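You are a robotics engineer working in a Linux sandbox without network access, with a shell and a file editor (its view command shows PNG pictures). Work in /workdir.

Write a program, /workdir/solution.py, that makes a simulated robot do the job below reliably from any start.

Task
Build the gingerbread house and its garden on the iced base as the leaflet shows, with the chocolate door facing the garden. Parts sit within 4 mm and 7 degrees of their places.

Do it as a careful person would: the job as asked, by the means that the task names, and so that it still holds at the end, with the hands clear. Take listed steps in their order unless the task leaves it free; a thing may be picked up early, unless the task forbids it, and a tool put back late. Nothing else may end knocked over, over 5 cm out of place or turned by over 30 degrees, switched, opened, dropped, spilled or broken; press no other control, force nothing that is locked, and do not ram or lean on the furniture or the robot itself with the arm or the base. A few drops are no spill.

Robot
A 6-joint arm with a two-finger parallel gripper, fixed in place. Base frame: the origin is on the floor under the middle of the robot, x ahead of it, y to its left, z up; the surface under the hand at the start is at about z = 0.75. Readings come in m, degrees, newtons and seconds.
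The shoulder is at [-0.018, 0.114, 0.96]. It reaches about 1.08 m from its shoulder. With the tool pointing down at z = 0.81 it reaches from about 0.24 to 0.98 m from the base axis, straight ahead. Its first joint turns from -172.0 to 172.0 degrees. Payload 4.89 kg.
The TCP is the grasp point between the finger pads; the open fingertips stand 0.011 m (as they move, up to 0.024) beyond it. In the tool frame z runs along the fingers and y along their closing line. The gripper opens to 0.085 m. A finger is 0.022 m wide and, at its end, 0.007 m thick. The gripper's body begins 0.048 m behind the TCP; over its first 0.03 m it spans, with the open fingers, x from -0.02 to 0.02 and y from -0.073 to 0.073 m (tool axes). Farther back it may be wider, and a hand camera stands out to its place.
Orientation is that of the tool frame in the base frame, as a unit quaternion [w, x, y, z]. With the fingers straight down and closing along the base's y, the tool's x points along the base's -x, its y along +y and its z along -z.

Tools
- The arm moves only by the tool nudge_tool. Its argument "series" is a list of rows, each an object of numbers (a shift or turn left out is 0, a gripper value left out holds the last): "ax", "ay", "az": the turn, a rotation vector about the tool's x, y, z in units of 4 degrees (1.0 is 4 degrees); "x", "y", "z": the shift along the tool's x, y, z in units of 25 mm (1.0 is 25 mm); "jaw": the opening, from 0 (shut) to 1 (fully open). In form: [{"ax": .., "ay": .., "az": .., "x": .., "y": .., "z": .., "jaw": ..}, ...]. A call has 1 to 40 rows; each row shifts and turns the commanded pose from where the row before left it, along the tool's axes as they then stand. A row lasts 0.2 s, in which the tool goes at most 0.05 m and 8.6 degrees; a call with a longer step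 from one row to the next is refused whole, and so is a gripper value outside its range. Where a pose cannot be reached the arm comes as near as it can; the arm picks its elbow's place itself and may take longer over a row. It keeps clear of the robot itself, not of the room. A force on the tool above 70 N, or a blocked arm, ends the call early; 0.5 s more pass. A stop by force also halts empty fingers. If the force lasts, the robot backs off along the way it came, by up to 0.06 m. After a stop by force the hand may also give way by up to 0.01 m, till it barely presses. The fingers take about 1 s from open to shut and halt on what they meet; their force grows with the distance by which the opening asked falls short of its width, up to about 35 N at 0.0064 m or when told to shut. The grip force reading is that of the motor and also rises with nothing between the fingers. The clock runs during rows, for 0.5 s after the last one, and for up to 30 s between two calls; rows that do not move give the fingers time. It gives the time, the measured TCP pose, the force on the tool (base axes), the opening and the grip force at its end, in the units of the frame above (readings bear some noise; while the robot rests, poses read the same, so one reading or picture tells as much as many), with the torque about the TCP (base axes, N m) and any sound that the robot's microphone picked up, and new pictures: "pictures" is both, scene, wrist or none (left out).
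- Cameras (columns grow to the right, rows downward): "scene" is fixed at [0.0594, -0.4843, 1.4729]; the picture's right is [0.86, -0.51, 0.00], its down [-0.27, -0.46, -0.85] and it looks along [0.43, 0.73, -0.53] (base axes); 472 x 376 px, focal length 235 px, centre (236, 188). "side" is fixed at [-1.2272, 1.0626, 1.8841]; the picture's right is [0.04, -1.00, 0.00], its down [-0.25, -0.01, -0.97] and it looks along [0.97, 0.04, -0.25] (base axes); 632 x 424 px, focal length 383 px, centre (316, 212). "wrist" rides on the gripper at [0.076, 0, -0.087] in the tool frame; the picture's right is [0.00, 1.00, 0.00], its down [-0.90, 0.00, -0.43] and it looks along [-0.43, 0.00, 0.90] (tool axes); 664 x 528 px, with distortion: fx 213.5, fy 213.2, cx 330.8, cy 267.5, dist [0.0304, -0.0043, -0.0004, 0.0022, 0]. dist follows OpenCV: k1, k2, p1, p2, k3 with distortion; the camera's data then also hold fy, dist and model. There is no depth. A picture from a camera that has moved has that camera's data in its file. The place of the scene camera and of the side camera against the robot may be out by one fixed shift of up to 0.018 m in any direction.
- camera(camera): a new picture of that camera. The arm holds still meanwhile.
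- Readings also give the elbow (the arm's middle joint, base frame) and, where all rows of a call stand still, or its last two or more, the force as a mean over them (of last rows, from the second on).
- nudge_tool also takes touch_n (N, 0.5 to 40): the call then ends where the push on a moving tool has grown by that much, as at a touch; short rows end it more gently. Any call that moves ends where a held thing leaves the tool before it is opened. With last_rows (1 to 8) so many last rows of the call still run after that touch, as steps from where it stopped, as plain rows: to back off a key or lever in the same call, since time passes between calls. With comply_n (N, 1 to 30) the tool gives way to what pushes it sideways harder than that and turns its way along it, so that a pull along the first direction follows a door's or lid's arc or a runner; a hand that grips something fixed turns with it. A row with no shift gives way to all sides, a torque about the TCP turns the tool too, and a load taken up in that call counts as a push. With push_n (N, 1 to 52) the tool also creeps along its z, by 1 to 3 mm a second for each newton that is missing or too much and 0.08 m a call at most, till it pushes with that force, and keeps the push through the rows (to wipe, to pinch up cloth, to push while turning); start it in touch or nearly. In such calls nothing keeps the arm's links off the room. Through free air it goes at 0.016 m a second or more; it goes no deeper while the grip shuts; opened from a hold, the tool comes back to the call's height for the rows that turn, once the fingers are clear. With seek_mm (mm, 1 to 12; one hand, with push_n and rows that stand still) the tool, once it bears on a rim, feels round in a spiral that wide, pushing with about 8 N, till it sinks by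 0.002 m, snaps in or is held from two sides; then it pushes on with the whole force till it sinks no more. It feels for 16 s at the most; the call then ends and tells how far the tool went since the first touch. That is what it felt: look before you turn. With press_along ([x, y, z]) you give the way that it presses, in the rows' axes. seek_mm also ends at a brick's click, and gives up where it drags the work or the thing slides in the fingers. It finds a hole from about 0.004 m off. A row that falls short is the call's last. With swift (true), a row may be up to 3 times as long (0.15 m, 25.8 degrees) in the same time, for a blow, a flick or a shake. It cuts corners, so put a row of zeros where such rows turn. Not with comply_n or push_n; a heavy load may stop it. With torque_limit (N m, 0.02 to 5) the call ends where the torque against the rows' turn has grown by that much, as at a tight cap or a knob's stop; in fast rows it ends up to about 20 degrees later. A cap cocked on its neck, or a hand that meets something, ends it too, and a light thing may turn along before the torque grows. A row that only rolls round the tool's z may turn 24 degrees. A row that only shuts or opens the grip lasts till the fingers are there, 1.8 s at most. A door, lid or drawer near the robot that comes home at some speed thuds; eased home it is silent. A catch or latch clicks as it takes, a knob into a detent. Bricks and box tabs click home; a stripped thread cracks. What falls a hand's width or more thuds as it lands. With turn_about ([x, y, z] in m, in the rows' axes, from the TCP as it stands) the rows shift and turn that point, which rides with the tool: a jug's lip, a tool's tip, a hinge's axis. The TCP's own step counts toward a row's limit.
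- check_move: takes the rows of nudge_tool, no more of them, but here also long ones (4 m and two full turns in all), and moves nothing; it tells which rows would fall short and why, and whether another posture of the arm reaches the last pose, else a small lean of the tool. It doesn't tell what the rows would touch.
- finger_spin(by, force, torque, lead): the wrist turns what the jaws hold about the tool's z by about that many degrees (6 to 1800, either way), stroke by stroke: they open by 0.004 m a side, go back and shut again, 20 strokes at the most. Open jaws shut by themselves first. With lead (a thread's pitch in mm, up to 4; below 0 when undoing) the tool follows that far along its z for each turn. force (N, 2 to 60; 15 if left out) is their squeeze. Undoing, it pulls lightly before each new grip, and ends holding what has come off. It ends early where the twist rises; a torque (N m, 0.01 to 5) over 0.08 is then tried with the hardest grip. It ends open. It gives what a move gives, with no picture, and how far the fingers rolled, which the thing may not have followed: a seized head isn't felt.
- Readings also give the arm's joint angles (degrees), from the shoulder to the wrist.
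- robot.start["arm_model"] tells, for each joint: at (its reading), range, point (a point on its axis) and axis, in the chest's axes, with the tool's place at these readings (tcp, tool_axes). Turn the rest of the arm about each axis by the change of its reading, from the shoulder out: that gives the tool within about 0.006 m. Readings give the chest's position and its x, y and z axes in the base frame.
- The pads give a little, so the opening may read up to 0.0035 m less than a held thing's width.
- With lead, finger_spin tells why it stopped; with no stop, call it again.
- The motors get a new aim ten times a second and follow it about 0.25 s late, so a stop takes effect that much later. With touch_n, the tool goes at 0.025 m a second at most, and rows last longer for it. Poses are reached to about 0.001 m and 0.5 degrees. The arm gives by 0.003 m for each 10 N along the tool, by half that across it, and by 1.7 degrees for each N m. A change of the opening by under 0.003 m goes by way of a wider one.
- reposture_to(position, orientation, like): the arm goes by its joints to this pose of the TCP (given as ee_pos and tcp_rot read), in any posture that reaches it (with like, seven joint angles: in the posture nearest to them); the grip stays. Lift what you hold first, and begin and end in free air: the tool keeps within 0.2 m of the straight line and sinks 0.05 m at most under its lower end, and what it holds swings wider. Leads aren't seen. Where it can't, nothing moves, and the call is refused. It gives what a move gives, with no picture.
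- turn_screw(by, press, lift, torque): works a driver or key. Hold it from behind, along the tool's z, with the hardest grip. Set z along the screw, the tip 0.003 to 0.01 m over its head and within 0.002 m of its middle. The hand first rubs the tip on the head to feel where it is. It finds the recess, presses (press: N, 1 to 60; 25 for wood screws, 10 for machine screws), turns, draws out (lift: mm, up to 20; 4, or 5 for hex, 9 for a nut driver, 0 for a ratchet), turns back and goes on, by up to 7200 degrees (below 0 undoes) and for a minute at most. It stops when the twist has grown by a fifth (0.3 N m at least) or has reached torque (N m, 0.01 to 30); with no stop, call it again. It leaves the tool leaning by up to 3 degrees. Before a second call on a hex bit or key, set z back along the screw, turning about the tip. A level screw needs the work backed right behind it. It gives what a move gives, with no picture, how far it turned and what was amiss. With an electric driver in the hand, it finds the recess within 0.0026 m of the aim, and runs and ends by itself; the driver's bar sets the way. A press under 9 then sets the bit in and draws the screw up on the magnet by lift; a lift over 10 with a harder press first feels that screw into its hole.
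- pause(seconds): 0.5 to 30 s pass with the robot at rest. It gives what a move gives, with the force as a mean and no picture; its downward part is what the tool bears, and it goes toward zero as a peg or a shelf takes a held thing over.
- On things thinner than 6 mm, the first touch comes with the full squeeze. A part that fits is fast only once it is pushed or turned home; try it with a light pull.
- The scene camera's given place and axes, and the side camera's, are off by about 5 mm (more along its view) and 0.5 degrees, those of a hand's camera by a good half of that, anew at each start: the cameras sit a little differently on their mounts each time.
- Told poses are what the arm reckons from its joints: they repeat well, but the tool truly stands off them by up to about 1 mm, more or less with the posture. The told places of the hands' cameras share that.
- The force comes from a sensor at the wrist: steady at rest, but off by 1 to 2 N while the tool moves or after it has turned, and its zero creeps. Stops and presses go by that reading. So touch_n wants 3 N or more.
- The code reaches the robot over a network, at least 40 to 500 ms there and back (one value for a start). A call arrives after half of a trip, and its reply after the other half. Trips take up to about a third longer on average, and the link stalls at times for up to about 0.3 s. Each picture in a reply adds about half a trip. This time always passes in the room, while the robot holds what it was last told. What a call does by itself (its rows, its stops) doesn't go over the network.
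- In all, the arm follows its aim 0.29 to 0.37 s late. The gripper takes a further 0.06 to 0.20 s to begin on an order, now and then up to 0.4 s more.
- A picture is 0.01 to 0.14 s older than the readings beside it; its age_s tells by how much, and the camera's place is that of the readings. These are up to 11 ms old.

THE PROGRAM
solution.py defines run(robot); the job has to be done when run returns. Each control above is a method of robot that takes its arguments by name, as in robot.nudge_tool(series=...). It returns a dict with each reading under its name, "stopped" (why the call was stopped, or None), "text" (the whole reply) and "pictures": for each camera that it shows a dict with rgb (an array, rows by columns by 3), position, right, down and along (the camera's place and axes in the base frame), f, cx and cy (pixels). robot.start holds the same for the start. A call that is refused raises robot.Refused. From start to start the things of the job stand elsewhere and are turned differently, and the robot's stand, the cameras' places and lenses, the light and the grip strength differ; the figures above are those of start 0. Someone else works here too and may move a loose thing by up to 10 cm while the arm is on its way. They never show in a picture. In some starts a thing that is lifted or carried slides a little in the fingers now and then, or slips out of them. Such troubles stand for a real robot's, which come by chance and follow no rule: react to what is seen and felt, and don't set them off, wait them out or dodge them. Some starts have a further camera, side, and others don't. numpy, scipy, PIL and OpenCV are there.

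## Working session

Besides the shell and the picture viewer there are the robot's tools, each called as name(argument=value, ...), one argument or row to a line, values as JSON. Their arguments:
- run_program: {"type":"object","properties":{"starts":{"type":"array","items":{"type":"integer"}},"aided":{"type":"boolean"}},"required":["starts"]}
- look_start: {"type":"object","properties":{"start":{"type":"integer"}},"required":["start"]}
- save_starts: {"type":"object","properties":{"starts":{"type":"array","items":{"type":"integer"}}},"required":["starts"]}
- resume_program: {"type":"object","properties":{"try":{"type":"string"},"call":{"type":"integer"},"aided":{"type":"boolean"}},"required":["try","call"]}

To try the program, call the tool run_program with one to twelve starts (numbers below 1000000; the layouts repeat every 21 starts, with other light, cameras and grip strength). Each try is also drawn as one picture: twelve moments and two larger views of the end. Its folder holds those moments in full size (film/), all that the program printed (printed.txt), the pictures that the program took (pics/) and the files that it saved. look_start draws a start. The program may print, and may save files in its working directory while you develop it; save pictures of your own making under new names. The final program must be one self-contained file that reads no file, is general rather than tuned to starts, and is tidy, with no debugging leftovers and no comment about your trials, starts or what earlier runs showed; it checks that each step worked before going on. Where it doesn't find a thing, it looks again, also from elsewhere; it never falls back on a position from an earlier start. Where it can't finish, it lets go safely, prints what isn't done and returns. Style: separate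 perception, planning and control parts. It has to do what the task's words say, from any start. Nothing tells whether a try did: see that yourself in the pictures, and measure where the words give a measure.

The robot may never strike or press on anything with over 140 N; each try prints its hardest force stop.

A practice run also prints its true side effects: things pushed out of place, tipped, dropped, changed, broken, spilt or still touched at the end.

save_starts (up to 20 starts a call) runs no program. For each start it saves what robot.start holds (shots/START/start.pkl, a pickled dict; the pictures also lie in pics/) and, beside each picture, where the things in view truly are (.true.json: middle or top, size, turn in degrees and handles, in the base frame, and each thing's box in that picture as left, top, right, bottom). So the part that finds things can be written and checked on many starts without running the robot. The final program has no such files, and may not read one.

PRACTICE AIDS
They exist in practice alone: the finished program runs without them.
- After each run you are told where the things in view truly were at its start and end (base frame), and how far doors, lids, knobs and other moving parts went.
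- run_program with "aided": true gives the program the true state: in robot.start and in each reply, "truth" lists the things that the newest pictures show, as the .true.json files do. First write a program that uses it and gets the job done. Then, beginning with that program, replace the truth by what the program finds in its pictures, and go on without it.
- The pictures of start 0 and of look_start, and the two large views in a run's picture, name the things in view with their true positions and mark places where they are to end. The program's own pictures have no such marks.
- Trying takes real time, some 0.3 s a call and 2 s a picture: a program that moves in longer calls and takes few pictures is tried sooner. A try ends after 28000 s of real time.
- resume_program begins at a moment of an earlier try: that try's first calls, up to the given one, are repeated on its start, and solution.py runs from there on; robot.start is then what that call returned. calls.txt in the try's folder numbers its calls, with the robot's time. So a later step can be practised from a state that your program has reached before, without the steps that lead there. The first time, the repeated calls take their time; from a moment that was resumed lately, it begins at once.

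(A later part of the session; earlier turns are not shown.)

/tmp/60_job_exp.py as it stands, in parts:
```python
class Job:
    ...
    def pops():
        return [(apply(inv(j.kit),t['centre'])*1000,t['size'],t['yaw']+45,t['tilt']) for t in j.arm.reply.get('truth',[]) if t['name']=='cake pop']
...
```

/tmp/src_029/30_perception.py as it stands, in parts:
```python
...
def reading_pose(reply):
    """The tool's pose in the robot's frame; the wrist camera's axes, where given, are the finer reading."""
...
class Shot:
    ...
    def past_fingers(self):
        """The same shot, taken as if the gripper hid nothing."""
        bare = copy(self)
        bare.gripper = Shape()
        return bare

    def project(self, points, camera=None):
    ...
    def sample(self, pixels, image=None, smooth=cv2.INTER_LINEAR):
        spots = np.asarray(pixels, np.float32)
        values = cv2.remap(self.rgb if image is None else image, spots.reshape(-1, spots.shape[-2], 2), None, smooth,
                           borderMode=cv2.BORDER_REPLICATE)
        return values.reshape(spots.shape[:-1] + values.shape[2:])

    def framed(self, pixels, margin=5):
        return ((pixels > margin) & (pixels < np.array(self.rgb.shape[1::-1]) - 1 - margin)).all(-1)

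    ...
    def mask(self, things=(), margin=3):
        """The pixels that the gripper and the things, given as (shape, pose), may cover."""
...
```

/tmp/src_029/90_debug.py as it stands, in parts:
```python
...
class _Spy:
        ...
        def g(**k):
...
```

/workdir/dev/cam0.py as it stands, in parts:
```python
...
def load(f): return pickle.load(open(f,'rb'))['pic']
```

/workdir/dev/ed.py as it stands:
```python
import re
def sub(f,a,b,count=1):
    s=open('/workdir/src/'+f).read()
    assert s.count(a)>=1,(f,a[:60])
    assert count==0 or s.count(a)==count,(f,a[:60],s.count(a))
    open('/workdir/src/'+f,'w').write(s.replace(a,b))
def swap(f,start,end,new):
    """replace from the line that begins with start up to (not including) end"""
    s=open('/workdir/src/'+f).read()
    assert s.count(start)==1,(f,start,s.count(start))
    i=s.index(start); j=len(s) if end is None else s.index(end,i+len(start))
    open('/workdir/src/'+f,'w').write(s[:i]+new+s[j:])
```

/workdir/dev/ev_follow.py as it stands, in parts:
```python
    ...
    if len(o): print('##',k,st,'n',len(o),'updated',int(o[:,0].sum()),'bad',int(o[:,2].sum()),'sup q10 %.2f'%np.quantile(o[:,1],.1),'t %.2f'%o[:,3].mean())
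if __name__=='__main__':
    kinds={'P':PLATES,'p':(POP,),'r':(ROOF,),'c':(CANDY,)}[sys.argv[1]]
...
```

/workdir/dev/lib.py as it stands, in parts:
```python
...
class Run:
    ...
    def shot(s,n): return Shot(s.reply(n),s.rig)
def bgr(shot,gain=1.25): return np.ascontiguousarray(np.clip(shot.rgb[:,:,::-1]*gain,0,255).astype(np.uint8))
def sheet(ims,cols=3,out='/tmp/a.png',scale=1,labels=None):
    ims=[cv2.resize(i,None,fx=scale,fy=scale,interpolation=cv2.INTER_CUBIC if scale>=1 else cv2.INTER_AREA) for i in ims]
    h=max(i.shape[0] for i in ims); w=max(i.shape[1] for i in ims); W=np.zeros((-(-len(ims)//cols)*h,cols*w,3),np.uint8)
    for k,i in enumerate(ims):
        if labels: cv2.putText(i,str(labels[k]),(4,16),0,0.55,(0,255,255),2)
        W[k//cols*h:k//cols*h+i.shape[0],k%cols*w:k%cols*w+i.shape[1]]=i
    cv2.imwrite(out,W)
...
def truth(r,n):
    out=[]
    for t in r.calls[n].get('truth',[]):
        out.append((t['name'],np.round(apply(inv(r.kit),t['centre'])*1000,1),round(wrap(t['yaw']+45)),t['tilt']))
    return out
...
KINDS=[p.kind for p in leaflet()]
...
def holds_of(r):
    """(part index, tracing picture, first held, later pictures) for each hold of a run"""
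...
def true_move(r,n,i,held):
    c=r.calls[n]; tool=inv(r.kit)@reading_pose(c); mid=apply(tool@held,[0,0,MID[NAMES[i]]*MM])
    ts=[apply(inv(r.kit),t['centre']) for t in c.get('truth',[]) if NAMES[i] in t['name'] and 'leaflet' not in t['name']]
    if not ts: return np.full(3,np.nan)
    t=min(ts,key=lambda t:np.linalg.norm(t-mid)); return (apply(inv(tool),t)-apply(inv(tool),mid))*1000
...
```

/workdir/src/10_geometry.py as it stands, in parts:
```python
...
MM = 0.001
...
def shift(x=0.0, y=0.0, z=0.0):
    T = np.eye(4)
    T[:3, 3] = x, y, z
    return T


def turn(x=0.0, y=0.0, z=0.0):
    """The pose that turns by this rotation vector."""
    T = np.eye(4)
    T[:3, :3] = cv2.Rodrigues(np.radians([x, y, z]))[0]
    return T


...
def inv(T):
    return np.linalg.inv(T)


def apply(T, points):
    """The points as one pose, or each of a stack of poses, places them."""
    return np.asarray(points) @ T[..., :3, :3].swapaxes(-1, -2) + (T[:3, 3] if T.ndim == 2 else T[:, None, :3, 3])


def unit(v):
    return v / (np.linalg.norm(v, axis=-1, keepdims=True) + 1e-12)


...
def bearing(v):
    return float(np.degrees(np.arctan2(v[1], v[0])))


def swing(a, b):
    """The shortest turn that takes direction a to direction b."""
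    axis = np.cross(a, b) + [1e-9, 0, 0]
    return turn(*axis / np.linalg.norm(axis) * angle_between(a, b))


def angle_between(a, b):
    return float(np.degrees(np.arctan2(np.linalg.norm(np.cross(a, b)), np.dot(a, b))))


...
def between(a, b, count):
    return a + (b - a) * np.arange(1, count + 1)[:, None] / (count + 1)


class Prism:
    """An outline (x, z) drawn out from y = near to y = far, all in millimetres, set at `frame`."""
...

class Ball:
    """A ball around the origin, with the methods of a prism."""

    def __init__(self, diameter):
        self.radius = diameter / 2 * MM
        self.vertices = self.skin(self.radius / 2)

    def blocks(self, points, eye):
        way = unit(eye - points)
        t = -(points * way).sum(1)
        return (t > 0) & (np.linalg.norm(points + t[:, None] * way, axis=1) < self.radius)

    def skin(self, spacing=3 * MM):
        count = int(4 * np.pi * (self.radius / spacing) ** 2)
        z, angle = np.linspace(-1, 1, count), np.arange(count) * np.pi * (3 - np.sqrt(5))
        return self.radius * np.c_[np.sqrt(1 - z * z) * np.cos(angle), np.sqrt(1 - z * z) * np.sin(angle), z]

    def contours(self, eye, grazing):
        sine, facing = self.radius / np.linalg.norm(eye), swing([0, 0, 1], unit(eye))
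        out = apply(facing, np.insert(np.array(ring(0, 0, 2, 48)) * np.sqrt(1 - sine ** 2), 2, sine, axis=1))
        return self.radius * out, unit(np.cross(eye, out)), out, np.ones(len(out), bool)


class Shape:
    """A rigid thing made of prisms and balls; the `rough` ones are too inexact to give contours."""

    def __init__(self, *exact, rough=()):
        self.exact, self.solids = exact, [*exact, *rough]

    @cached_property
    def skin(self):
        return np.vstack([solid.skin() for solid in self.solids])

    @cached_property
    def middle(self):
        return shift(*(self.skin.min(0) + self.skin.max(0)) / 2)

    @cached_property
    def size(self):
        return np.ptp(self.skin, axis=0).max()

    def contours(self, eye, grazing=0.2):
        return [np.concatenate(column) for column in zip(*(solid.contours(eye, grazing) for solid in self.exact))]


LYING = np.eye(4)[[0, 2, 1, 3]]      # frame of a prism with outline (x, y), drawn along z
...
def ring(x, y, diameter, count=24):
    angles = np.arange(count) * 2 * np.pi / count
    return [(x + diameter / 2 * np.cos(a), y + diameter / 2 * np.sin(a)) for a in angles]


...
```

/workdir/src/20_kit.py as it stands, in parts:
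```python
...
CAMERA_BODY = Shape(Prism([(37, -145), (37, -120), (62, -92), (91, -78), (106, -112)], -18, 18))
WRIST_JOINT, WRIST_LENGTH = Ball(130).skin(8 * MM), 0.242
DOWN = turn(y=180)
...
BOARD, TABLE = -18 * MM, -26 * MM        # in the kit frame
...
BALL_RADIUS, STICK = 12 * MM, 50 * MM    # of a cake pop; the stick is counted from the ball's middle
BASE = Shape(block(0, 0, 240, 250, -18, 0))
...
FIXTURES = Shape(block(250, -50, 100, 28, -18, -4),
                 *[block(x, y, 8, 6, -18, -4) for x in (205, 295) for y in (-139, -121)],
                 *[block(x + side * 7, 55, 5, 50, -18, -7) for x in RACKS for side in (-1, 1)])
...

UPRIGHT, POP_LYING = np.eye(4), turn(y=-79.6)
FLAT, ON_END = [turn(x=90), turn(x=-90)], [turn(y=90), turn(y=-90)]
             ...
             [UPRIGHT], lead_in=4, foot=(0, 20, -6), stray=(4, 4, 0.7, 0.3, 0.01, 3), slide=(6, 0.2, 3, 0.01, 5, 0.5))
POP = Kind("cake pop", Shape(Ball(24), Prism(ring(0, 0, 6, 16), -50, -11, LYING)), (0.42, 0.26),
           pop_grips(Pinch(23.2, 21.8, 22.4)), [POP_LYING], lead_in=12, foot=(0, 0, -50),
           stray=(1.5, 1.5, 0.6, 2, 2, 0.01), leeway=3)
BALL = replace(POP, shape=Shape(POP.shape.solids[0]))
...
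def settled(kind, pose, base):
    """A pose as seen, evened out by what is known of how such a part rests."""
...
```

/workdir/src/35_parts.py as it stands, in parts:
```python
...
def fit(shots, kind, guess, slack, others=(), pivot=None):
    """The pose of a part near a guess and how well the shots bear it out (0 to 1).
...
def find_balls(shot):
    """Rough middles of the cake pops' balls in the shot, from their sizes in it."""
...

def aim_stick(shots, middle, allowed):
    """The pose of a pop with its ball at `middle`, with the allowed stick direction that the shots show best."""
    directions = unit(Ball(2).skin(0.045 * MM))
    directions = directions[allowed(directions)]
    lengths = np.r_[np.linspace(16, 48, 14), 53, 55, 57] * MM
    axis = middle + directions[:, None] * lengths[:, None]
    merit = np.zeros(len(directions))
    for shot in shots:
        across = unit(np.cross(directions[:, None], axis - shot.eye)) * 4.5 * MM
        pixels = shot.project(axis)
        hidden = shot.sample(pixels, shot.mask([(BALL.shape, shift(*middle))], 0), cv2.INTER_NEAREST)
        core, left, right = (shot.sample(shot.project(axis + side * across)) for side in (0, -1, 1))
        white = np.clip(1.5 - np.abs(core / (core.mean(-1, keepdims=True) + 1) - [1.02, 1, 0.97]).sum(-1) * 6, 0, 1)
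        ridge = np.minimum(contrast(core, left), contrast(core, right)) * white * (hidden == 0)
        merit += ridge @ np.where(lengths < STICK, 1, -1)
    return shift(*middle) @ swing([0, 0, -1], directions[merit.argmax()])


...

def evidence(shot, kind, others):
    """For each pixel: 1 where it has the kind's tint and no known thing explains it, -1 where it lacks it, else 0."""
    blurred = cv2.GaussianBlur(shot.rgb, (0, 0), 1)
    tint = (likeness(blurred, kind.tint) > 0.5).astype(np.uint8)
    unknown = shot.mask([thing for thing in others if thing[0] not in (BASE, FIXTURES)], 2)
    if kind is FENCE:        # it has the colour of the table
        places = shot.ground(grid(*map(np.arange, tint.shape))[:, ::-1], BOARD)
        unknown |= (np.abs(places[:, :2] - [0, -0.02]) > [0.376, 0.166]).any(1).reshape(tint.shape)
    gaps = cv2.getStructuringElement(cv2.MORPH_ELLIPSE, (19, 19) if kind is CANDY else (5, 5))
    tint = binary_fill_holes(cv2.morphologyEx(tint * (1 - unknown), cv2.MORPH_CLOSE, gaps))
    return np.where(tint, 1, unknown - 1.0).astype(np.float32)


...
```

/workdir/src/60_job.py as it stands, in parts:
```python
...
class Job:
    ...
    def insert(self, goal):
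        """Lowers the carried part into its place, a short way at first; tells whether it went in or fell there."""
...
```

View /tmp/a.png

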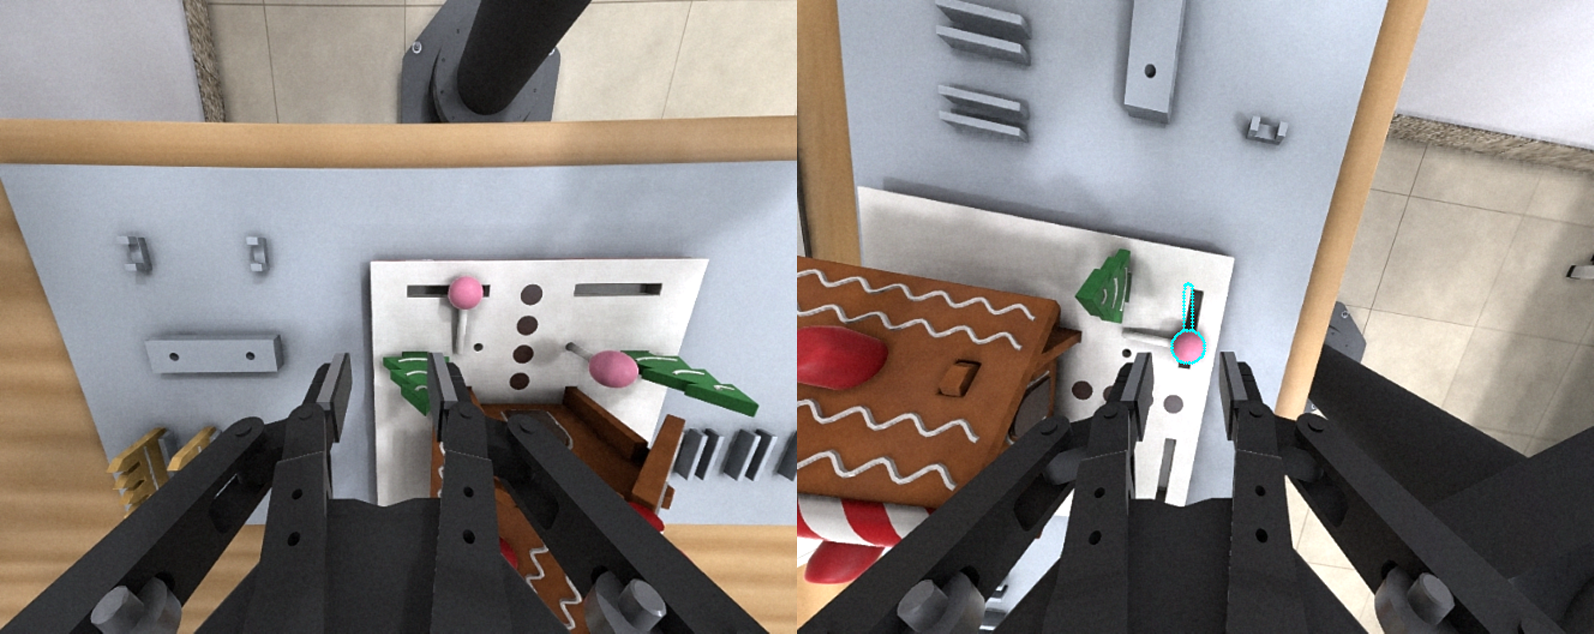

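```bash
cd /workdir/dev; cp -r ../src src_030; cat > /tmp/t.py <<'E'
from ed import *
swap('10_geometry.py','class Ball:','class Shape:','''class Capsule:
    """A ball around the origin, drawn out by `length` along -z; it has the methods of a prism."""

    def __init__(self, diameter, length=0):
        self.radius, self.reach = diameter / 2 * MM, np.array([0, 0, -length * MM])
        self.vertices = self.skin(self.radius / 2)

    def blocks(self, points, eye):
        way = unit(eye - points)
        across = lambda v: v - (v * way).sum(1, keepdims=True) * way
        reach = across(self.reach)
        share = np.clip((points * reach).sum(1) / ((reach ** 2).sum(1) + 1e-12), 0, 1)
        offset = points - share[:, None] * self.reach
        return np.linalg.norm(np.where((offset * way).sum(1, keepdims=True) < 0, across(offset), offset), axis=1) < self.radius

    def skin(self, spacing=3 * MM):
        count = int(4 * np.pi * (self.radius / spacing) ** 2)
        z, angle = np.linspace(-1, 1, count), np.arange(count) * np.pi * (3 - np.sqrt(5))
        ball = self.radius * np.c_[np.sqrt(1 - z * z) * np.cos(angle), np.sqrt(1 - z * z) * np.sin(angle), z]
        return np.vstack([ball + self.reach * share for share in np.linspace(1, 0, int(-self.reach[2] / spacing) + 1)])

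    def contours(self, eye, grazing):
        sight = eye - self.reach
        sine = self.radius / np.linalg.norm(sight)
        circle = np.array(ring(0, 0, 2, int(2 * np.pi * self.radius / (1.5 * MM)))) * np.sqrt(1 - sine ** 2)
        out = apply(swing([0, 0, 1], unit(sight)), np.insert(circle, 2, sine, axis=1))
        out = out[out @ self.reach >= 0]
        points, along = self.reach + self.radius * out, unit(np.cross(sight, out))
        axis = between(0, self.reach, int(-self.reach[2] / (1.5 * MM)))
        for side in unit(np.cross(eye, self.reach)) * [[1], [-1]]:
            points, along, out = (np.vstack([rows, more + 0 * axis]) for rows, more in
                                  ((points, axis + self.radius * side), (along, unit(self.reach)), (out, side)))
        return points, along, out, np.ones(len(out), bool)


''')
sub('10_geometry.py','made of prisms and balls','made of prisms and capsules')
sub('10_geometry.py','Ball(130)','Capsule(130)')
sub('35_parts.py','Ball(2)','Capsule(2)')
sub('20_kit.py','Shape(Ball(24), Prism(ring(0, 0, 6, 16), -50, -11, LYING))','Shape(Capsule(24), Capsule(6, 47))')
sub('20_kit.py','turn(y=-79.6)','turn(y=-79)')
E
python3 - < /tmp/t.py; cat > ev_pop.py <<'E'
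from lib import *
def cases():
    out=[]
    for d in sorted(glob.glob('/workdir/runs/02[5-9]*')+glob.glob('/workdir/runs/03*')):
        try: r=Run(d)
        except Exception: continue
        seen={}
        for n in r.pics:
            c=r.calls[n]
            if c['carried'] is not None or np.abs(c['gain']-1).max()<1e-6: continue
            for name,p,yaw,tilt in truth(r,n):
                if 'pop' in name and tilt>30:
                    eye=(inv(r.kit)@reading_pose(c)@c['mount'])[:3,3]
                    if np.linalg.norm(eye-p*MM)<0.245: seen.setdefault((tuple(np.round(p/3)),tilt//3),[]).append((n,p*MM,tilt))
        for k,v in seen.items():
            good=[]
            for n,p,tilt in v:
                try: sh=r.shot(n)
                except Exception: continue
                near=[b for b in find_balls(sh) if np.linalg.norm(np.cross(p-sh.eye,unit(b-sh.eye)))<0.023]
                if not near: continue
                z=p[2]+0.019*np.cos(np.radians(tilt)); ray=near[0]-sh.eye; b=sh.eye+ray*(z-sh.eye[2])/ray[2]
                pose,s=fit([sh],BALL,shift(*b),(2,2,0.1,.01,.01,.01),[])
                if s>0.6 and abs(np.linalg.norm(pose[:3,3]-p)-0.019)<0.002: good.append((n,pose[:3,3],near[0]))
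                if len(good)>=4: break
            if good:
                ball=np.median([g[1] for g in good],0); p=v[0][1]
                others=[(BASE,np.eye(4)),(FIXTURES,np.eye(4))]+[(KINDS[i].shape,q) for i,q in enumerate(r.calls[good[0][0]]['parts']) if q is not None and np.linalg.norm(q[:3,3]-ball)>0.02 and (i not in(9,10) or q[2,2]>0.9)]
                out.append(dict(d=d,ns=[g[0] for g in good],ball=ball,way=unit(p-ball),tilt=v[0][2],rough=[g[2] for g in good],others=[(([k.shape for k in KINDS]+[BASE,FIXTURES]).index(a),b) for a,b in others]))
    return out
if __name__=='__main__':
    cs=cases(); pickle.dump(cs,open('/workdir/dev/pops.pkl','wb')); print(len(cs),sum(c['ball'][2]>0.005 for c in cs))
    ims=[];lab=[]
    for c in cs:
        if c['ball'][2]>0.005:
            r=Run(c['d'])
            for n in c['ns'][:3]:
                sh=r.shot(n); u=sh.project(c['ball']+c['way']*0.02).astype(int); im=cv2.copyMakeBorder(bgr(sh,1.2),60,60,60,60,0)
                ims.append(im[u[1]+10:u[1]+110,u[0]+10:u[0]+110]); lab.append(c['d'][-3:]+'/%d'%n)
    sheet(ims,8,'/tmp/a.png',2,lab)
E
time python3 ev_pop.py
```

```text
Traceback (most recent call last):
  File "<stdin>", line 39, in <module>
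  File "/workdir/dev/ed.py", line 4, in sub
    assert s.count(a)>=1,(f,a[:60])
           ^^^^^^^^^^^^^
AssertionError: ('10_geometry.py', 'Ball(130)')
Traceback (most recent call last):
  File "/workdir/dev/ev_pop.py", line 1, in <module>
    from lib import *
  File "/workdir/dev/lib.py", line 3, in <module>
    if not _f.endswith('debug.py'): exec(compile(open(_f).read(),_f,'exec'))
                                    ~~~~^^^^^^^^^^^^^^^^^^^^^^^^^^^^^^^^^^^^
  File "/workdir/src/20_kit.py", line 7, in <module>
    WRIST_JOINT, WRIST_LENGTH = Ball(130).skin(8 * MM), 0.242
                                ^^^^
NameError: name 'Ball' is not defined. Did you mean: 'all'?

real	0m0.698s
user	0m0.703s
sys	0m0.104s
```

View /tmp/a.png

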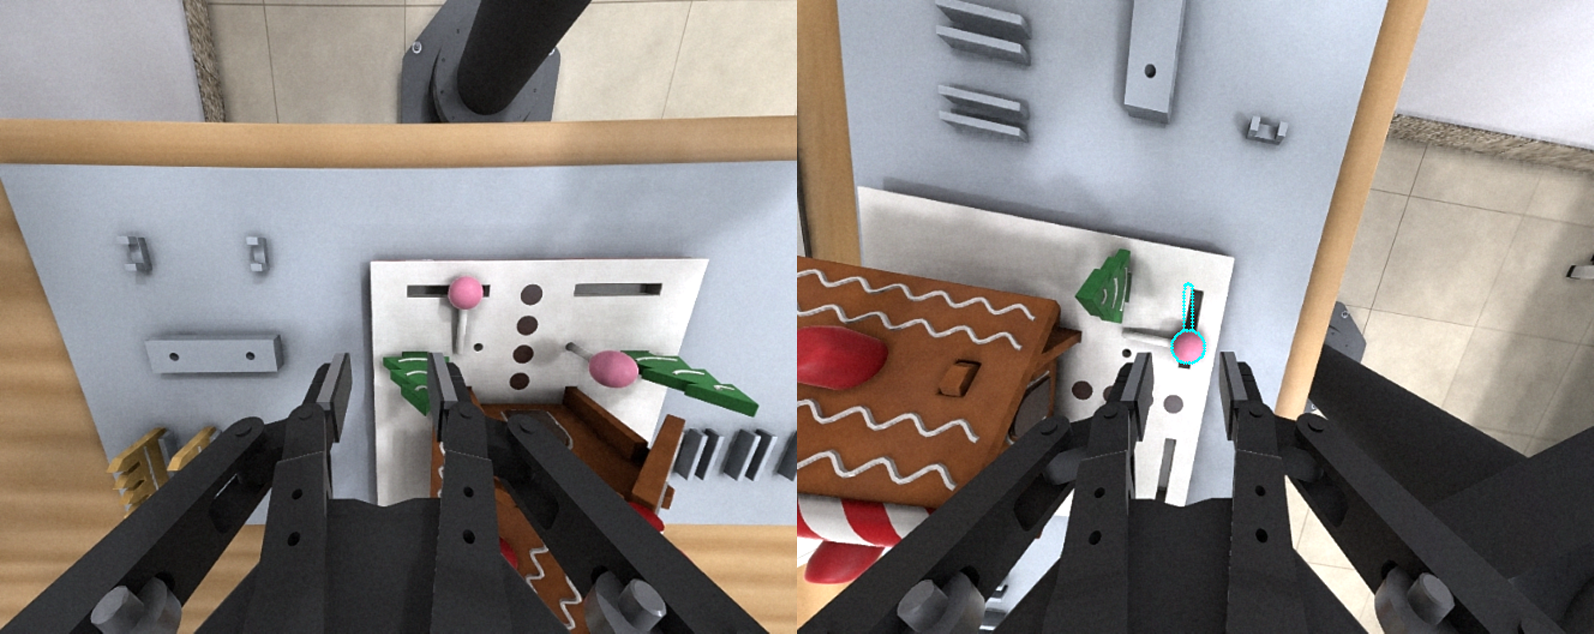

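```bash
cd /workdir/dev; cat > /tmp/t.py <<'E'
from ed import *
sub('20_kit.py','Ball(130)','Capsule(130)')
sub('35_parts.py','Ball(2)','Capsule(2)')
sub('20_kit.py','Shape(Ball(24), Prism(ring(0, 0, 6, 16), -50, -11, LYING))','Shape(Capsule(24), Capsule(6, 47))')
sub('20_kit.py','turn(y=-79.6)','turn(y=-79)')
E
python3 - < /tmp/t.py; time python3 ev_pop.py
```

```text
88 6
real	0m59.333s
user	0m59.062s
sys	0m0.308s
```

View /tmp/a.png

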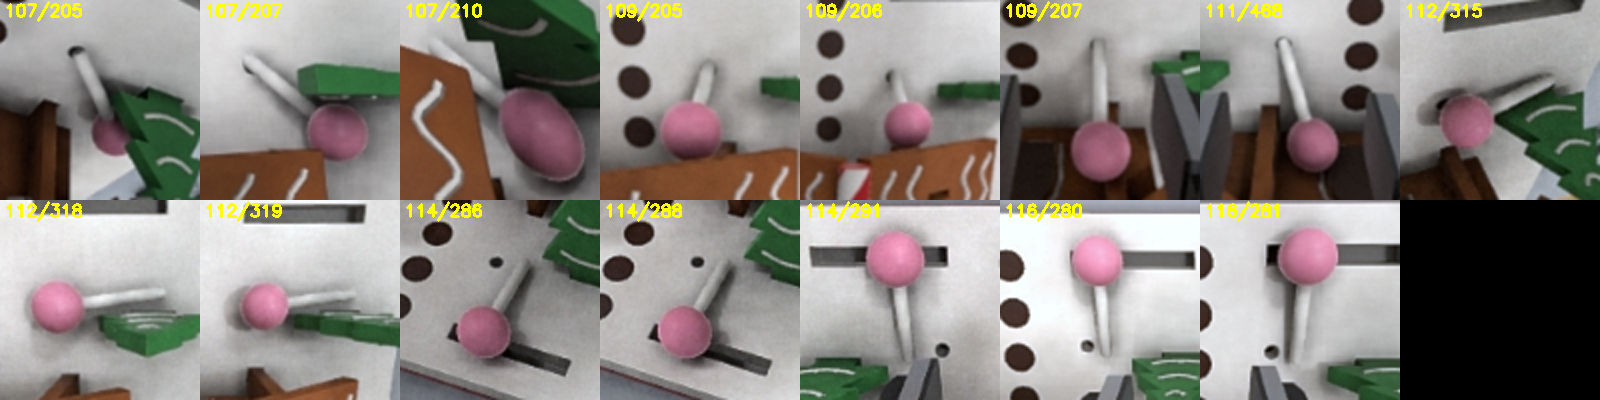

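```bash
cd /workdir/dev; cat > /tmp/t.py <<'E'
from ed import *
swap('35_parts.py','def aim_stick','def evidence','''def ridges(shots, middle, directions, others):
    """For each direction from a ball at `middle`, how well the shots show a stick there: a white ridge that is
    brighter than its flanks and ends at the right length (0 to 1)."""
    lengths = np.r_[np.linspace(15, 47, 14), 53, 55, 57] * MM
    axis, weights = middle + directions[:, None] * lengths[:, None], np.where(lengths < STICK, 1, -1)
    merit, count = 0, 7
    for shot in shots:
        across, pixels = unit(np.cross(directions[:, None], axis - shot.eye)) * MM, shot.project(axis)
        covered = shot.mask([(BALL.shape, shift(*middle)), *others[2:]], 0)
        seen = shot.framed(pixels) & (shot.sample(pixels, covered, cv2.INTER_NEAREST) == 0)
        profile = shot.sample([shot.project(axis + side * across) for side in (-4.5, -3, -1, 0, 1, 3, 4.5)]) + 1
        white = np.clip(1.5 - np.abs(profile[3] / profile[3].mean(-1, keepdims=True) - [1.02, 1, 0.97]).sum(-1) * 6, 0, 1)
        light = np.log(profile.mean(-1))
        rise = light[2:5].max(0) - np.maximum(light[:2].min(0), light[5:].min(0))
        merit += (np.tanh(np.maximum(rise, 0) / 0.1) * white * seen) @ weights
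        count += seen[:, weights > 0].sum(1)
    return merit / np.maximum(count - 7, 7 * len(shots))


def locate_pop(shots, middle, others):
    """The pose of a resting pop whose ball is near `middle`, and how well the shots bear it out."""
    sight = shift(*middle) @ swing([0, 0, 1], unit(middle - shots[0].eye))
    pose, support = fit(shots, BALL, shift(*middle), (3, 3, 10 if shots[1:] else 1, 0.01, 0.01, 0.01), others, sight)
    middle = pose[:3, 3]
    if middle[2] > 25 * MM or middle[2] < TABLE:
        return pose, support * (settled(POP, pose, others[0][1])[2, 2] > 0.9) * (TABLE < middle[2] < 45 * MM)
    ways = unit(Capsule(2).skin(0.045 * MM))
    ways = ways[(middle[2] + STICK * ways[:, 2] > TABLE) & (ways[:, 2] < 0.35)]
    merits = ridges(shots, middle, ways, others) - 0.3 * np.abs(ways[:, 2] + POP_LYING[2, 2])
    guess = shift(*middle) @ swing([0, 0, -1], ways[merits.argmax()])
    pose, support = fit(shots, POP, guess, (1, 1, 1, 2, 2, 0.01), others)
    return pose, support * min(1.0, ridges(shots, pose[:3, 3], -pose[None, :3, 2], others)[0] / 0.4)


''')
E
python3 - < /tmp/t.py; cat > /tmp/t.py <<'E'
from lib import *
cs=pickle.load(open('pops.pkl','rb')); SH=[k.shape for k in KINDS]+[BASE,FIXTURES]; R={}
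rows=[]
for c in cs:
    r=R.setdefault(c['d'],None) or Run(c['d']); R={c['d']:r}
    others=[(SH[i],p) for i,p in c['others']]
    shots=[r.shot(n) for n in c['ns'][:3]]
    for tag,ss,m in (('1',shots[-1:],c['ball']+[0.001,-0.001,0]),('m',shots,c['rough'][0]))[:1+(len(shots)>1)]:
        pose,s=locate_pop(ss,m,others); raw=pose; pose=settled(POP,pose,np.eye(4))
        wrong=ridges(ss,c['ball'],np.array([apply(turn(z=a),c['way']) for a in range(20,341,5)]),others).max()
        right=ridges(ss,raw[:3,3],-raw[None,:3,2],others)[0]
        e=(np.linalg.norm(pose[:3,3]-c['ball'])*1000,angle_between(-pose[:3,2],c['way']),s,right,wrong)
        rows.append(e)
        if e[0]>2 or e[1]>5 or s<0.7 or wrong>0.35 or c['ball'][2]>0.005: print(c['d'][-12:],c['ns'][:3],tag,c['ball']*1000,c['tilt'],np.array(e))
print(len(rows),np.percentile(rows,[10,50,90],axis=0))
E
time python3 - < /tmp/t.py
```

```text
025_start106 [10, 11, 341] 1 [  46.19 -186.67   -6.47] 79 [ 1.77  7.92  0.99  0.86  0.35]
025_start107 [205, 207, 210] 1 [-73.68 -31.21  12.25] 78 [ 0.46  1.22  0.91  0.55  0.39]
025_start107 [205, 207, 210] m [-73.68 -31.21  12.25] 78 [ 45.15   6.70   0.96   0.38   0.14]
025_start109 [7, 8, 9] 1 [188.17 -90.33  -6.20] 100 [  0.60  15.58   0.96   0.99   0.20]
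025_start109 [11, 12, 207] 1 [ -19.96 -205.42  -14.56] 89 [ 1.33  6.38  0.97  1.00  0.38]
025_start109 [205, 206, 207] 1 [-35.59 -33.54  42.03] 33 [  1.13  33.65   0.94   0.48   0.26]
025_start109 [205, 206, 207] m [-35.59 -33.54  42.03] 33 [  0.63  33.65   0.88   0.40   0.20]
025_start111 [217, 279] 1 [ 102.41 -150.45   -6.57] 79 [ 0.56  3.68  0.89  1.00  0.42]
025_start111 [217, 279] m [ 102.41 -150.45   -6.57] 79 [ 4.64  1.69  0.71  0.99  0.20]
025_start111 [285, 286, 301] 1 [ 132.81 -177.84   -6.58] 79 [ 1.70  3.62  0.57  1.00  0.25]
025_start111 [468] 1 [ 22.78 -17.80  22.42] 63 [  0.14  14.40   0.83   1.00   0.26]
027_start106 [10, 11] 1 [  45.93 -186.70   -6.38] 79 [ 0.37  0.41  1.00  1.00  0.35]
028_start107 [76, 79, 83] 1 [ 136.88 -152.96   -6.07] 79 [ 0.14  2.50  0.95  1.00  0.54]
028_start109 [7, 8, 9] 1 [187.80 -91.45  -5.90] 100 [  0.34  13.32   0.97   1.00   0.17]
028_start109 [11, 12, 56] 1 [ -20.65 -204.91  -14.27] 89 [ 0.92  6.52  0.58  0.93  0.17]
028_start109 [75] 1 [ -19.99 -205.23  -13.61] 90 [  0.69  12.22   0.85   0.65   0.06]
029_start108 [211, 215] 1 [196.29 132.27  -5.60] 70 [ 0.65  8.29  0.90  1.00  0.29]
029_start108 [211, 215] m [196.29 132.27  -5.60] 70 [ 0.53  8.24  0.88  1.00  0.11]
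030_start112 [12, 13, 235] 1 [182.57 108.85  -5.97] 79 [   2.16  155.44    0.35    0.33    0.22]
030_start112 [290, 292, 293] m [194.69 -15.04  -5.97] 79 [ 2.02  0.87  0.92  1.00  0.11]
030_start112 [315, 318, 319] 1 [-42.63 -57.70  11.70] 80 [ 0.29  2.29  0.50  0.94  0.22]
030_start112 [315, 318, 319] m [-42.63 -57.70  11.70] 80 [ 0.41  6.42  0.07  0.04  0.34]
030_start113 [7, 10, 11] 1 [ 187.29 -161.95   -6.36] 74 [ 0.64  5.51  0.94  1.00  0.20]
030_start113 [275] 1 [ 258.26 -128.72   -5.98] 79 [ 0.28  1.58  0.56  0.99  0.21]
030_start114 [10, 11, 163] m [ 131.82 -176.14   -6.27] 79 [ 2.90  3.82  0.83  0.97  0.07]
030_start114 [286, 288, 291] 1 [  52.05 -103.09    9.74] 82 [ 0.78  2.79  0.87  1.00  0.18]
030_start114 [286, 288, 291] m [  52.05 -103.09    9.74] 82 [ 1.14  6.20  0.72  0.34  0.20]
030_start115 [7, 8, 10] 1 [178.63 -79.65  -6.47] 79 [ 0.32  6.25  0.67  0.29  0.12]
030_start115 [251] 1 [177.95 -79.51  -6.48] 79 [ 0.60  1.43  0.45  1.00  0.33]
030_start116 [242, 246] 1 [ -12.36 -153.10   -5.45] 78 [ 0.63  3.00  0.98  1.00  0.45]
030_start116 [280, 281] 1 [ -46.29 -103.11   10.24] 82 [ 0.38  6.62  0.91  0.77  0.33]
030_start116 [280, 281] m [ -46.29 -103.11   10.24] 82 [ 1.71  3.34  0.79  0.89  0.27]
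030_start117 [7, 10, 11] 1 [  63.43 -203.56  -13.37] 89 [  0.73  10.26   0.95   1.00   0.30]
031_start115 [7, 8, 10] 1 [178.65 -79.52  -6.47] 79 [  0.48  10.23   0.00   0.00   0.14]
031_start115 [44] 1 [ 198.89 -153.06  -11.11] 84 [ 0.90  7.44  0.94  1.00  0.18]
031_start116 [28, 29] m [ -13.75 -153.71   -5.55] 78 [ 8.61  1.41  0.97  0.95  0.18]
159 [[ 0.18  0.41  0.81  0.92  0.06]
 [ 0.48  1.54  0.95  1.00  0.16]
 [ 1.22  6.44  0.99  1.00  0.30]]
real	3m25.629s
user	3m25.056s
sys	0m1.517s
```

```bash
cd /workdir/dev; cat > /tmp/t.py <<'E'
from lib import *
def track(shot,anchor,held,others):
    shot=shot.past_fingers()
    guess=shot.tool@shift(*anchor[:3,3]-held[:3,3])@held
    pivot=shot.tool@shift(*anchor[:3,3])@turn(y=bearing(held[[2,0],2]))
    pose,s=fit([shot],POP,guess,(0.3,0.3,4,4,4,0.01),others,pivot)
    return inv(shot.tool)@pose,s
for k,st in ((30,112),(30,113),(30,116),(29,108)):
    r=Run(k,st)
    for i,n0,held0,ns in holds_of(r):
        if i not in (9,10): continue
        held=held0; print(k,st,i,n0)
        for n in [n0]+ns[:14]:
            sh=r.shot(n); t=time.time()
            h,s=track(sh,held0,held,[(FIXTURES,np.eye(4))])
            tl=[t['tilt'] for t in r.calls[n].get('truth',[]) if 'pop' in t['name'] and np.linalg.norm(apply(inv(r.kit),t['centre'])-sh.tool[:3,3])<0.05]
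            print('  ',n,'ball',(h-held0)[:3,3]*1000,'tip',(apply(h,[0,0,-.05])-apply(held0,[0,0,-.05]))*1000,'s %.2f'%s,'err',true_move(r,n,i,h),'tilt %.0f'%angle_between((sh.tool@h)[:3,2],[0,0,1]),tl[:1])
            if s>0.6: held=h
E
time python3 - < /tmp/t.py | sed 's/  */ /g; s/\(\.[0-9]\)[0-9]\([] ]\)/\1\2/g'
```

```text
30 112 9 257
 257 ball [-0.2 -0.0 -0.1] tip [ 0.0 -0.7 -0.5] s 0.8 err [ 0.2 -0.0 0.5] tilt 80 [80]
 258 ball [ 0.3 0.1 0.4] tip [-0.6 -2.4 0.5] s 0.7 err [-0.7 -0.9 -0.1] tilt 79 [79]
 259 ball [ 0.0 0.0 0.2] tip [-0.5 -2.4 -0.0] s 0.7 err [-0.8 -0.1 0.0] tilt 59 [59]
 260 ball [ 0.0 0.0 0.1] tip [-0.5 -2.4 -0.0] s 0.7 err [-0.1 0.0 0.6] tilt 44 [44]
 261 ball [ 0.0 0.1 0.1] tip [-1.3 -2.3 0.6] s 0.7 err [-0.6 -0.7 0.6] tilt 30 [31]
 262 ball [-0.0 0.0 0.0] tip [-0.3 -2.6 -0.6] s 0.8 err [-0.5 -0.1 1.3] tilt 17 [17]
 263 ball [-0.0 0.0 0.0] tip [-0.2 -2.6 -0.6] s 0.8 err [-0.4 -0.7 0.9] tilt 3 [4]
 270 ball [-3.0 0.0 -3.1] tip [-3.1 -1.8 -3.6] s 0.8 err [-0.3 -0.3 0.8] tilt 2 [3]
 271 ball [-2.0 0.0 -2.1] tip [-2.5 -4.4 -3.3] s 0.8 err [-0.4 -0.0 0.9] tilt 6 [6]
 275 ball [-4.6 0.1 -4.7] tip [-4.7 -3.9 -6.1] s 0.8 err [-0.2 -0.2 0.9] tilt 5 [5]
 276 ball [-4.5 0.0 -4.5] tip [-4.9 -4.5 -5.7] s 0.8 err [-0.1 0.1 0.3] tilt 6 [6]
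 281 ball [-8.1 0.0 -8.4] tip [ -7.7 -4.3 -10.3] s 0.8 err [-0.8 -0.3 1.6] tilt 6 [6]
 282 ball [-6.7 0.0 -6.6] tip [-6.4 -5.1 -8.7] s 0.7 err [-1.4 -0.6 2.1] tilt 7 [8]
30 112 9 299
 299 ball [ 0.7 0.1 1.1] tip [ 1.9 4.5 2.3] s 0.5 err [-4.0 20.1 -4.0] tilt 79 [79]
 300 ball [ 1.2 0.1 1.8] tip [ 2.1 3.3 2.8] s 0.4 err [-3.9 20.6 -5.4] tilt 80 [79]
 301 ball [ 0.9 -0.1 1.5] tip [-0.3 -5.7 -0.9] s 0.4 err [-3.0 24.2 -3.0] tilt 70 [73]
 302 ball [ 0.9 0.1 1.4] tip [ 2.4 4.1 2.2] s 0.4 err [-4.1 20.8 -4.7] tilt 51 [68]
 303 ball [ 1.1 0.0 1.7] tip [-0.6 -6.0 -0.8] s 0.3 err [-3.7 24.7 -3.2] tilt 39 [66]
 304 ball [ 0.7 0.0 1.1] tip [ 0.7 1.0 1.7] s 0.3 err [-4.2 22.4 -4.2] tilt 19 [68]
 305 ball [ 0.7 0.0 1.1] tip [-0.2 2.2 2.9] s 0.5 err [-2.6 21.5 -4.4] tilt 4 [75]
 311 ball [ 0.7 0.0 1.1] tip [-0.2 0.7 2.1] s 0.4 err [-3.6 21.7 -4.6] tilt 2 [75]
 312 ball [ 0.7 -0.0 1.1] tip [ 0.5 -1.9 0.1] s 0.5 err [-3.8 23.0 -3.5] tilt 2 [75]
30 113 9 258
 258 ball [-0.0 -0.0 0.1] tip [-0.1 0.1 1.1] s 0.9 err [ 0.6 -0.9 -1.3] tilt 78 [81]
 259 ball [ 0.0 -0.1 0.1] tip [-0.2 0.0 1.8] s 0.8 err [ 1.3 -0.6 -0.8] tilt 78 [81]
 260 ball [ 0.0 -0.0 0.0] tip [-0.1 0.1 1.4] s 0.8 err [ 1.2 -0.0 -1.2] tilt 78 [81]
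 261 ball [-0.1 -0.1 0.0] tip [-0.2 0.2 1.6] s 0.8 err [ 1.7 -0.3 -1.3] tilt 78 [81]
 262 ball [-0.0 -0.1 0.0] tip [-0.2 0.1 1.6] s 0.8 err [ 1.2 -0.4 -1.7] tilt 78 [81]
 263 ball [ 0.1 -0.0 0.1] tip [-0.3 0.0 2.0] s 0.9 err [ 1.2 -0.3 -1.2] tilt 77 [81]
30 113 9 275
 275 ball [-0.0 -0.0 -0.0] tip [-2.4 2.0 1.5] s 0.6 err [ 0.9 0.8 -0.3] tilt 76 [79]
 276 ball [ 0.3 -0.1 0.6] tip [-1.0 2.1 1.4] s 0.5 err [ 0.6 0.1 0.0] tilt 77 [79]
 277 ball [ 0.4 -0.1 0.8] tip [-3.3 1.4 3.2] s 0.5 err [ 1.2 -0.2 -1.2] tilt 68 [72]
 278 ball [-5.0 0.1 -7.9] tip [-8.5 8.7 -6.6] s 0.1 err [-19.3 9.2 43.6] tilt 66 []
30 113 9 293
 293 ball [ 0.0 0.1 0.0] tip [ 0.5 1.4 -0.8] s 0.8 err [-0.3 0.4 0.4] tilt 81 [80]
 294 ball [ 0.3 0.1 0.4] tip [ 0.6 1.6 -0.3] s 0.6 err [-0.1 0.1 0.0] tilt 81 [80]
 295 ball [-0.0 0.0 0.0] tip [ 0.7 1.3 -1.0] s 0.9 err [ 0.2 -0.3 -0.3] tilt 77 [76]
 296 ball [-0.0 0.1 0.1] tip [ 0.7 1.3 -1.0] s 0.6 err [-0.6 -0.4 -0.0] tilt 68 [67]
 297 ball [ 0.2 0.0 0.4] tip [ 0.7 1.5 -0.5] s 0.8 err [ 0.1 -0.7 -0.1] tilt 56 [55]
 298 ball [ 0.6 0.2 0.6] tip [ 1.1 2.5 -0.5] s 0.8 err [-0.2 -0.4 0.4] tilt 42 [42]
 299 ball [ 2.3 0.1 2.4] tip [ 2.4 3.9 1.0] s 0.8 err [-0.3 -0.6 0.6] tilt 31 [31]
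 300 ball [ 2.3 0.0 2.3] tip [ 2.3 3.9 1.0] s 0.8 err [ 0.4 -0.8 0.2] tilt 18 [18]
 301 ball [ 2.3 0.0 2.3] tip [ 2.3 3.8 1.0] s 0.9 err [ 0.1 -0.3 0.6] tilt 4 [4]
 303 ball [-0.8 0.0 -0.9] tip [-0.5 3.1 -2.2] s 0.9 err [ 0.3 -0.5 -0.1] tilt 3 [3]
 304 ball [ 0.1 0.0 0.0] tip [ 0.0 4.9 -1.6] s 0.9 err [ 0.5 -0.6 -0.2] tilt 6 [6]
 307 ball [-3.7 0.0 -3.8] tip [-3.4 3.8 -5.4] s 0.9 err [-0.0 -0.3 0.5] tilt 4 [4]
 308 ball [-3.3 0.0 -3.3] tip [-3.1 5.0 -5.3] s 0.9 err [ 0.4 -0.9 0.7] tilt 6 [6]
 312 ball [-7.0 0.0 -7.0] tip [-5.7 4.1 -9.8] s 0.8 err [ 0.0 -0.9 1.1] tilt 6 [5]
 313 ball [-6.6 0.0 -6.3] tip [-5.3 5.2 -9.5] s 0.8 err [ 0.5 -0.8 0.1] tilt 7 [6]
30 113 9 328
 328 ball [ 0.0 0.0 0.1] tip [-1.8 0.8 1.9] s 0.7 err [ 0.9 -0.5 -0.3] tilt 77 [79]
 329 ball [-0.2 0.0 -0.2] tip [-3.6 0.9 2.6] s 0.2 err [-5.1 -0.0 9.9] tilt 74 [79]
30 113 9 340
 340 ball [-0.0 0.0 0.0] tip [-2.1 -0.0 1.9] s 0.7 err [ 0.4 0.1 -0.8] tilt 76 [79]
 341 ball [ 0.4 -0.1 0.5] tip [-1.3 0.1 2.1] s 0.5 err [ 0.4 0.7 -1.0] tilt 77 [79]
 342 ball [ 0.2 -0.1 0.3] tip [-1.9 0.2 2.2] s 0.5 err [ 0.4 0.2 -0.9] tilt 73 [75]
 343 ball [-0.1 -0.2 -0.0] tip [-3.2 -0.4 2.6] s 0.5 err [ 1.3 0.7 -1.1] tilt 65 [68]
 344 ball [ 0.3 -0.0 0.5] tip [-2.8 -0.5 3.3] s 0.5 err [ 0.4 -0.0 -1.2] tilt 51 [55]
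 345 ball [ 0.1 0.0 0.2] tip [-3.1 -0.0 3.0] s 0.6 err [ 1.1 -1.2 -1.1] tilt 38 [39]
 346 ball [ 0.0 0.0 0.0] tip [-1.5 0.0 1.4] s 0.6 err [ 0.8 -0.6 -1.2] tilt 20 [20]
 347 ball [ 0.0 0.1 0.0] tip [-3.3 -0.1 3.0] s 0.7 err [ 1.1 -0.6 -0.8] tilt 5 [1]
 353 ball [ 1.2 0.0 1.6] tip [-5.1 -1.1 6.7] s 0.7 err [ 2.8 -1.0 -1.3] tilt 9 [2]
 354 ball [-0.0 0.0 0.0] tip [-9.0 -1.2 6.8] s 0.7 err [ 3.4 -0.9 -2.0] tilt 13 [2]
30 113 10 369
 369 ball [ 0.1 0.1 0.3] tip [ 1.2 0.6 -0.3] s 0.8 err [-0.2 -0.6 1.0] tilt 74 [74]
 370 ball [ 0.3 -0.0 0.5] tip [ 1.2 0.6 0.1] s 0.7 err [-0.6 -0.3 0.6] tilt 74 [74]
 371 ball [ 0.4 0.0 0.7] tip [ 0.9 0.6 0.5] s 0.7 err [-0.4 -0.5 0.2] tilt 68 [69]
 372 ball [ 0.2 0.0 0.3] tip [ 1.1 0.8 -0.1] s 0.8 err [ 0.5 -0.9 0.9] tilt 81 [80]
30 113 10 383
 383 ball [ 0.2 0.1 0.3] tip [ 0.6 -0.0 0.0] s 0.8 err [ 0.4 -0.4 0.8] tilt 80 [79]
 384 ball [ 0.4 -0.1 0.7] tip [ 0.5 0.1 0.6] s 0.8 err [ 0.7 -0.1 0.4] tilt 80 [79]
 385 ball [ 0.2 0.1 0.4] tip [ 0.7 -0.1 0.1] s 0.7 err [ 0.5 0.4 0.4] tilt 67 [66]
 386 ball [ 0.3 -0.1 0.5] tip [ 0.7 -0.0 0.2] s 0.7 err [ 0.6 0.1 0.3] tilt 51 [51]
 387 ball [ 0.2 0.0 0.3] tip [ 0.9 -0.1 -0.1] s 0.8 err [ 0.5 -0.7 0.7] tilt 26 [26]
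 388 ball [ 0.2 0.1 0.4] tip [ 0.6 -0.1 0.1] s 0.7 err [-0.1 -0.5 0.7] tilt 1 [1]
 396 ball [ 0.2 0.1 0.4] tip [-1.8 -0.1 1.8] s 0.8 err [ 0.9 -0.0 -0.6] tilt 3 [1]
 397 ball [ 0.0 0.1 0.1] tip [-3.7 -0.0 2.6] s 0.7 err [ 2.0 -0.6 -1.1] tilt 5 [1]
30 116 9 246
 246 ball [ 0.0 0.1 0.0] tip [-0.1 0.6 1.8] s 0.8 err [-0.3 -0.7 -0.7] tilt 78 [78]
 247 ball [ 0.1 0.0 0.1] tip [-0.5 0.4 3.7] s 0.8 err [-0.5 -0.6 -1.6] tilt 75 [78]
 248 ball [ 0.1 0.1 0.1] tip [-0.6 0.3 3.8] s 0.8 err [ 0.4 -0.7 -0.9] tilt 75 [78]
 249 ball [ 0.0 0.1 0.1] tip [-0.9 0.4 4.7] s 0.8 err [ 1.1 -0.5 -1.3] tilt 74 [78]
30 116 9 260
 260 ball [ 0.0 0.0 0.2] tip [-0.3 0.1 0.4] s 0.7 err [ 0.1 -0.4 -0.2] tilt 79 [79]
 261 ball [-1.5 0.1 -3.0] tip [-2.7 -0.1 -2.3] s 0.5 err [-2.1 -0.3 6.0] tilt 78 [76]
 262 ball [ 0.1 -0.0 0.4] tip [-6.3 0.0 3.2] s 0.5 err [-2.7 -0.7 2.3] tilt 51 [54]
 263 ball [-1.0 -0.0 -1.8] tip [-4.5 0.0 -0.1] s 0.3 err [-2.9 -0.1 4.2] tilt 29 [29]
 264 ball [-0.4 0.0 -0.7] tip [-5.3 0.4 1.4] s 0.6 err [-2.7 -0.3 3.9] tilt 6 [5]
 265 ball [-0.4 0.0 -0.8] tip [-7.2 0.2 2.1] s 0.6 err [-2.3 -0.2 2.8] tilt 9 [5]
 268 ball [ 1.8 -0.0 5.4] tip [-6.2 0.0 8.7] s 0.0 err [32.2 10.1 -3.1] tilt 10 []
 269 ball [-2.5 0.0 -7.1] tip [-12.3 -0.3 -3.3] s 0.0 err [ 42.1 10.0 18.8] tilt 12 []
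29 108 9 215
 215 ball [-0.1 0.0 -0.1] tip [ 0.9 0.2 -0.9] s 0.8 err [ 1.7 -1.2 0.4] tilt 70 [70]
 216 ball [ 0.2 0.0 0.4] tip [ 1.0 0.2 -0.2] s 0.7 err [ 1.5 -0.6 -0.0] tilt 70 [70]
 217 ball [-0.1 0.1 -0.1] tip [-1.3 0.2 0.6] s 0.6 err [ 2.0 -1.0 -0.6] tilt 69 [72]
 218 ball [ 0.1 -0.0 0.3] tip [ 0.8 0.3 -0.1] s 0.7 err [ 1.4 -0.6 -0.4] tilt 75 [75]
 219 ball [ 0.2 -0.1 0.4] tip [ 0.8 0.2 -0.0] s 0.8 err [ 0.7 -0.2 -0.4] tilt 77 [78]
 220 ball [ 0.1 -0.0 0.3] tip [ 0.6 0.3 -0.0] s 0.7 err [ 1.3 -0.6 -0.6] tilt 81 [81]
29 108 9 230
 230 ball [ 0.1 0.2 0.3] tip [ 0.4 -0.0 0.0] s 0.7 err [ 0.2 -0.9 -0.2] tilt 80 [80]
 231 ball [ 0.3 0.0 0.5] tip [ 0.4 -0.1 0.4] s 0.8 err [ 0.1 -0.7 -0.3] tilt 80 [80]
 232 ball [ 0.0 0.0 0.1] tip [ 0.7 -0.0 -0.4] s 0.7 err [ 1.6 -0.3 0.5] tilt 75 [74]
 233 ball [ 0.4 0.0 0.7] tip [-1.6 -0.0 2.0] s 0.6 err [ 1.5 -0.8 -1.2] tilt 61 [63]
 234 ball [ 0.2 -0.1 0.4] tip [ 0.3 -0.2 0.3] s 0.7 err [ 0.8 0.6 -0.0] tilt 50 [49]
 235 ball [ 0.0 0.0 0.1] tip [ 0.6 -0.0 -0.4] s 0.8 err [ 0.5 0.8 0.7] tilt 34 [33]
 236 ball [ 0.1 0.1 0.2] tip [ 0.7 -0.1 -0.2] s 0.8 err [ 0.4 1.2 -0.1] tilt 17 [16]
 237 ball [ 0.1 0.1 0.2] tip [ 2.0 -0.3 -1.3] s 0.8 err [-0.2 0.9 0.6] tilt 3 [1]
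 239 ball [ 0.1 0.2 0.2] tip [ 0.7 -0.3 -0.3] s 0.8 err [-0.8 1.1 0.3] tilt 1 [1]
 240 ball [-0.3 0.1 -0.5] tip [-1.4 0.1 0.2] s 0.7 err [ 0.2 0.3 -0.6] tilt 2 [1]
29 108 10 247
 247 ball [-0.0 -0.0 -0.6] tip [-0.1 0.9 -0.6] s 0.6 err [-1.1 0.2 -0.3] tilt 1 [0]
 248 ball [-0.0 -0.1 -0.1] tip [-0.1 0.5 -0.1] s 0.6 err [-0.4 0.5 -0.4] tilt 0 [1]
 249 ball [-0.0 -0.1 -0.5] tip [-1.0 -0.0 -0.5] s 0.7 err [-0.6 0.8 0.0] tilt 1 [1]
 250 ball [-0.0 -0.0 -0.5] tip [-5.9 -0.0 -0.9] s 0.6 err [ 1.3 0.7 0.0] tilt 7 [0]
 251 ball [ 0.0 -0.0 -1.6] tip [-8.0 -0.0 -2.2] s 0.7 err [ 1.8 0.6 1.3] tilt 9 [0]
 252 ball [-0.1 -0.0 0.3] tip [-9.3 0.5 -0.4] s 0.6 err [ 3.1 0.8 -0.8] tilt 10 [0]
 255 ball [-0.1 0.0 0.3] tip [-8.8 0.3 -0.4] s 0.4 err [ 2.7 0.5 -0.7] tilt 10 [0]
 256 ball [-0.0 -0.0 0.2] tip [-4.9 0.3 0.0] s 0.5 err [ 1.2 0.9 -1.4] tilt 6 [0]
real	0m49.337s
user	0m49.090s
sys	0m0.544s
```

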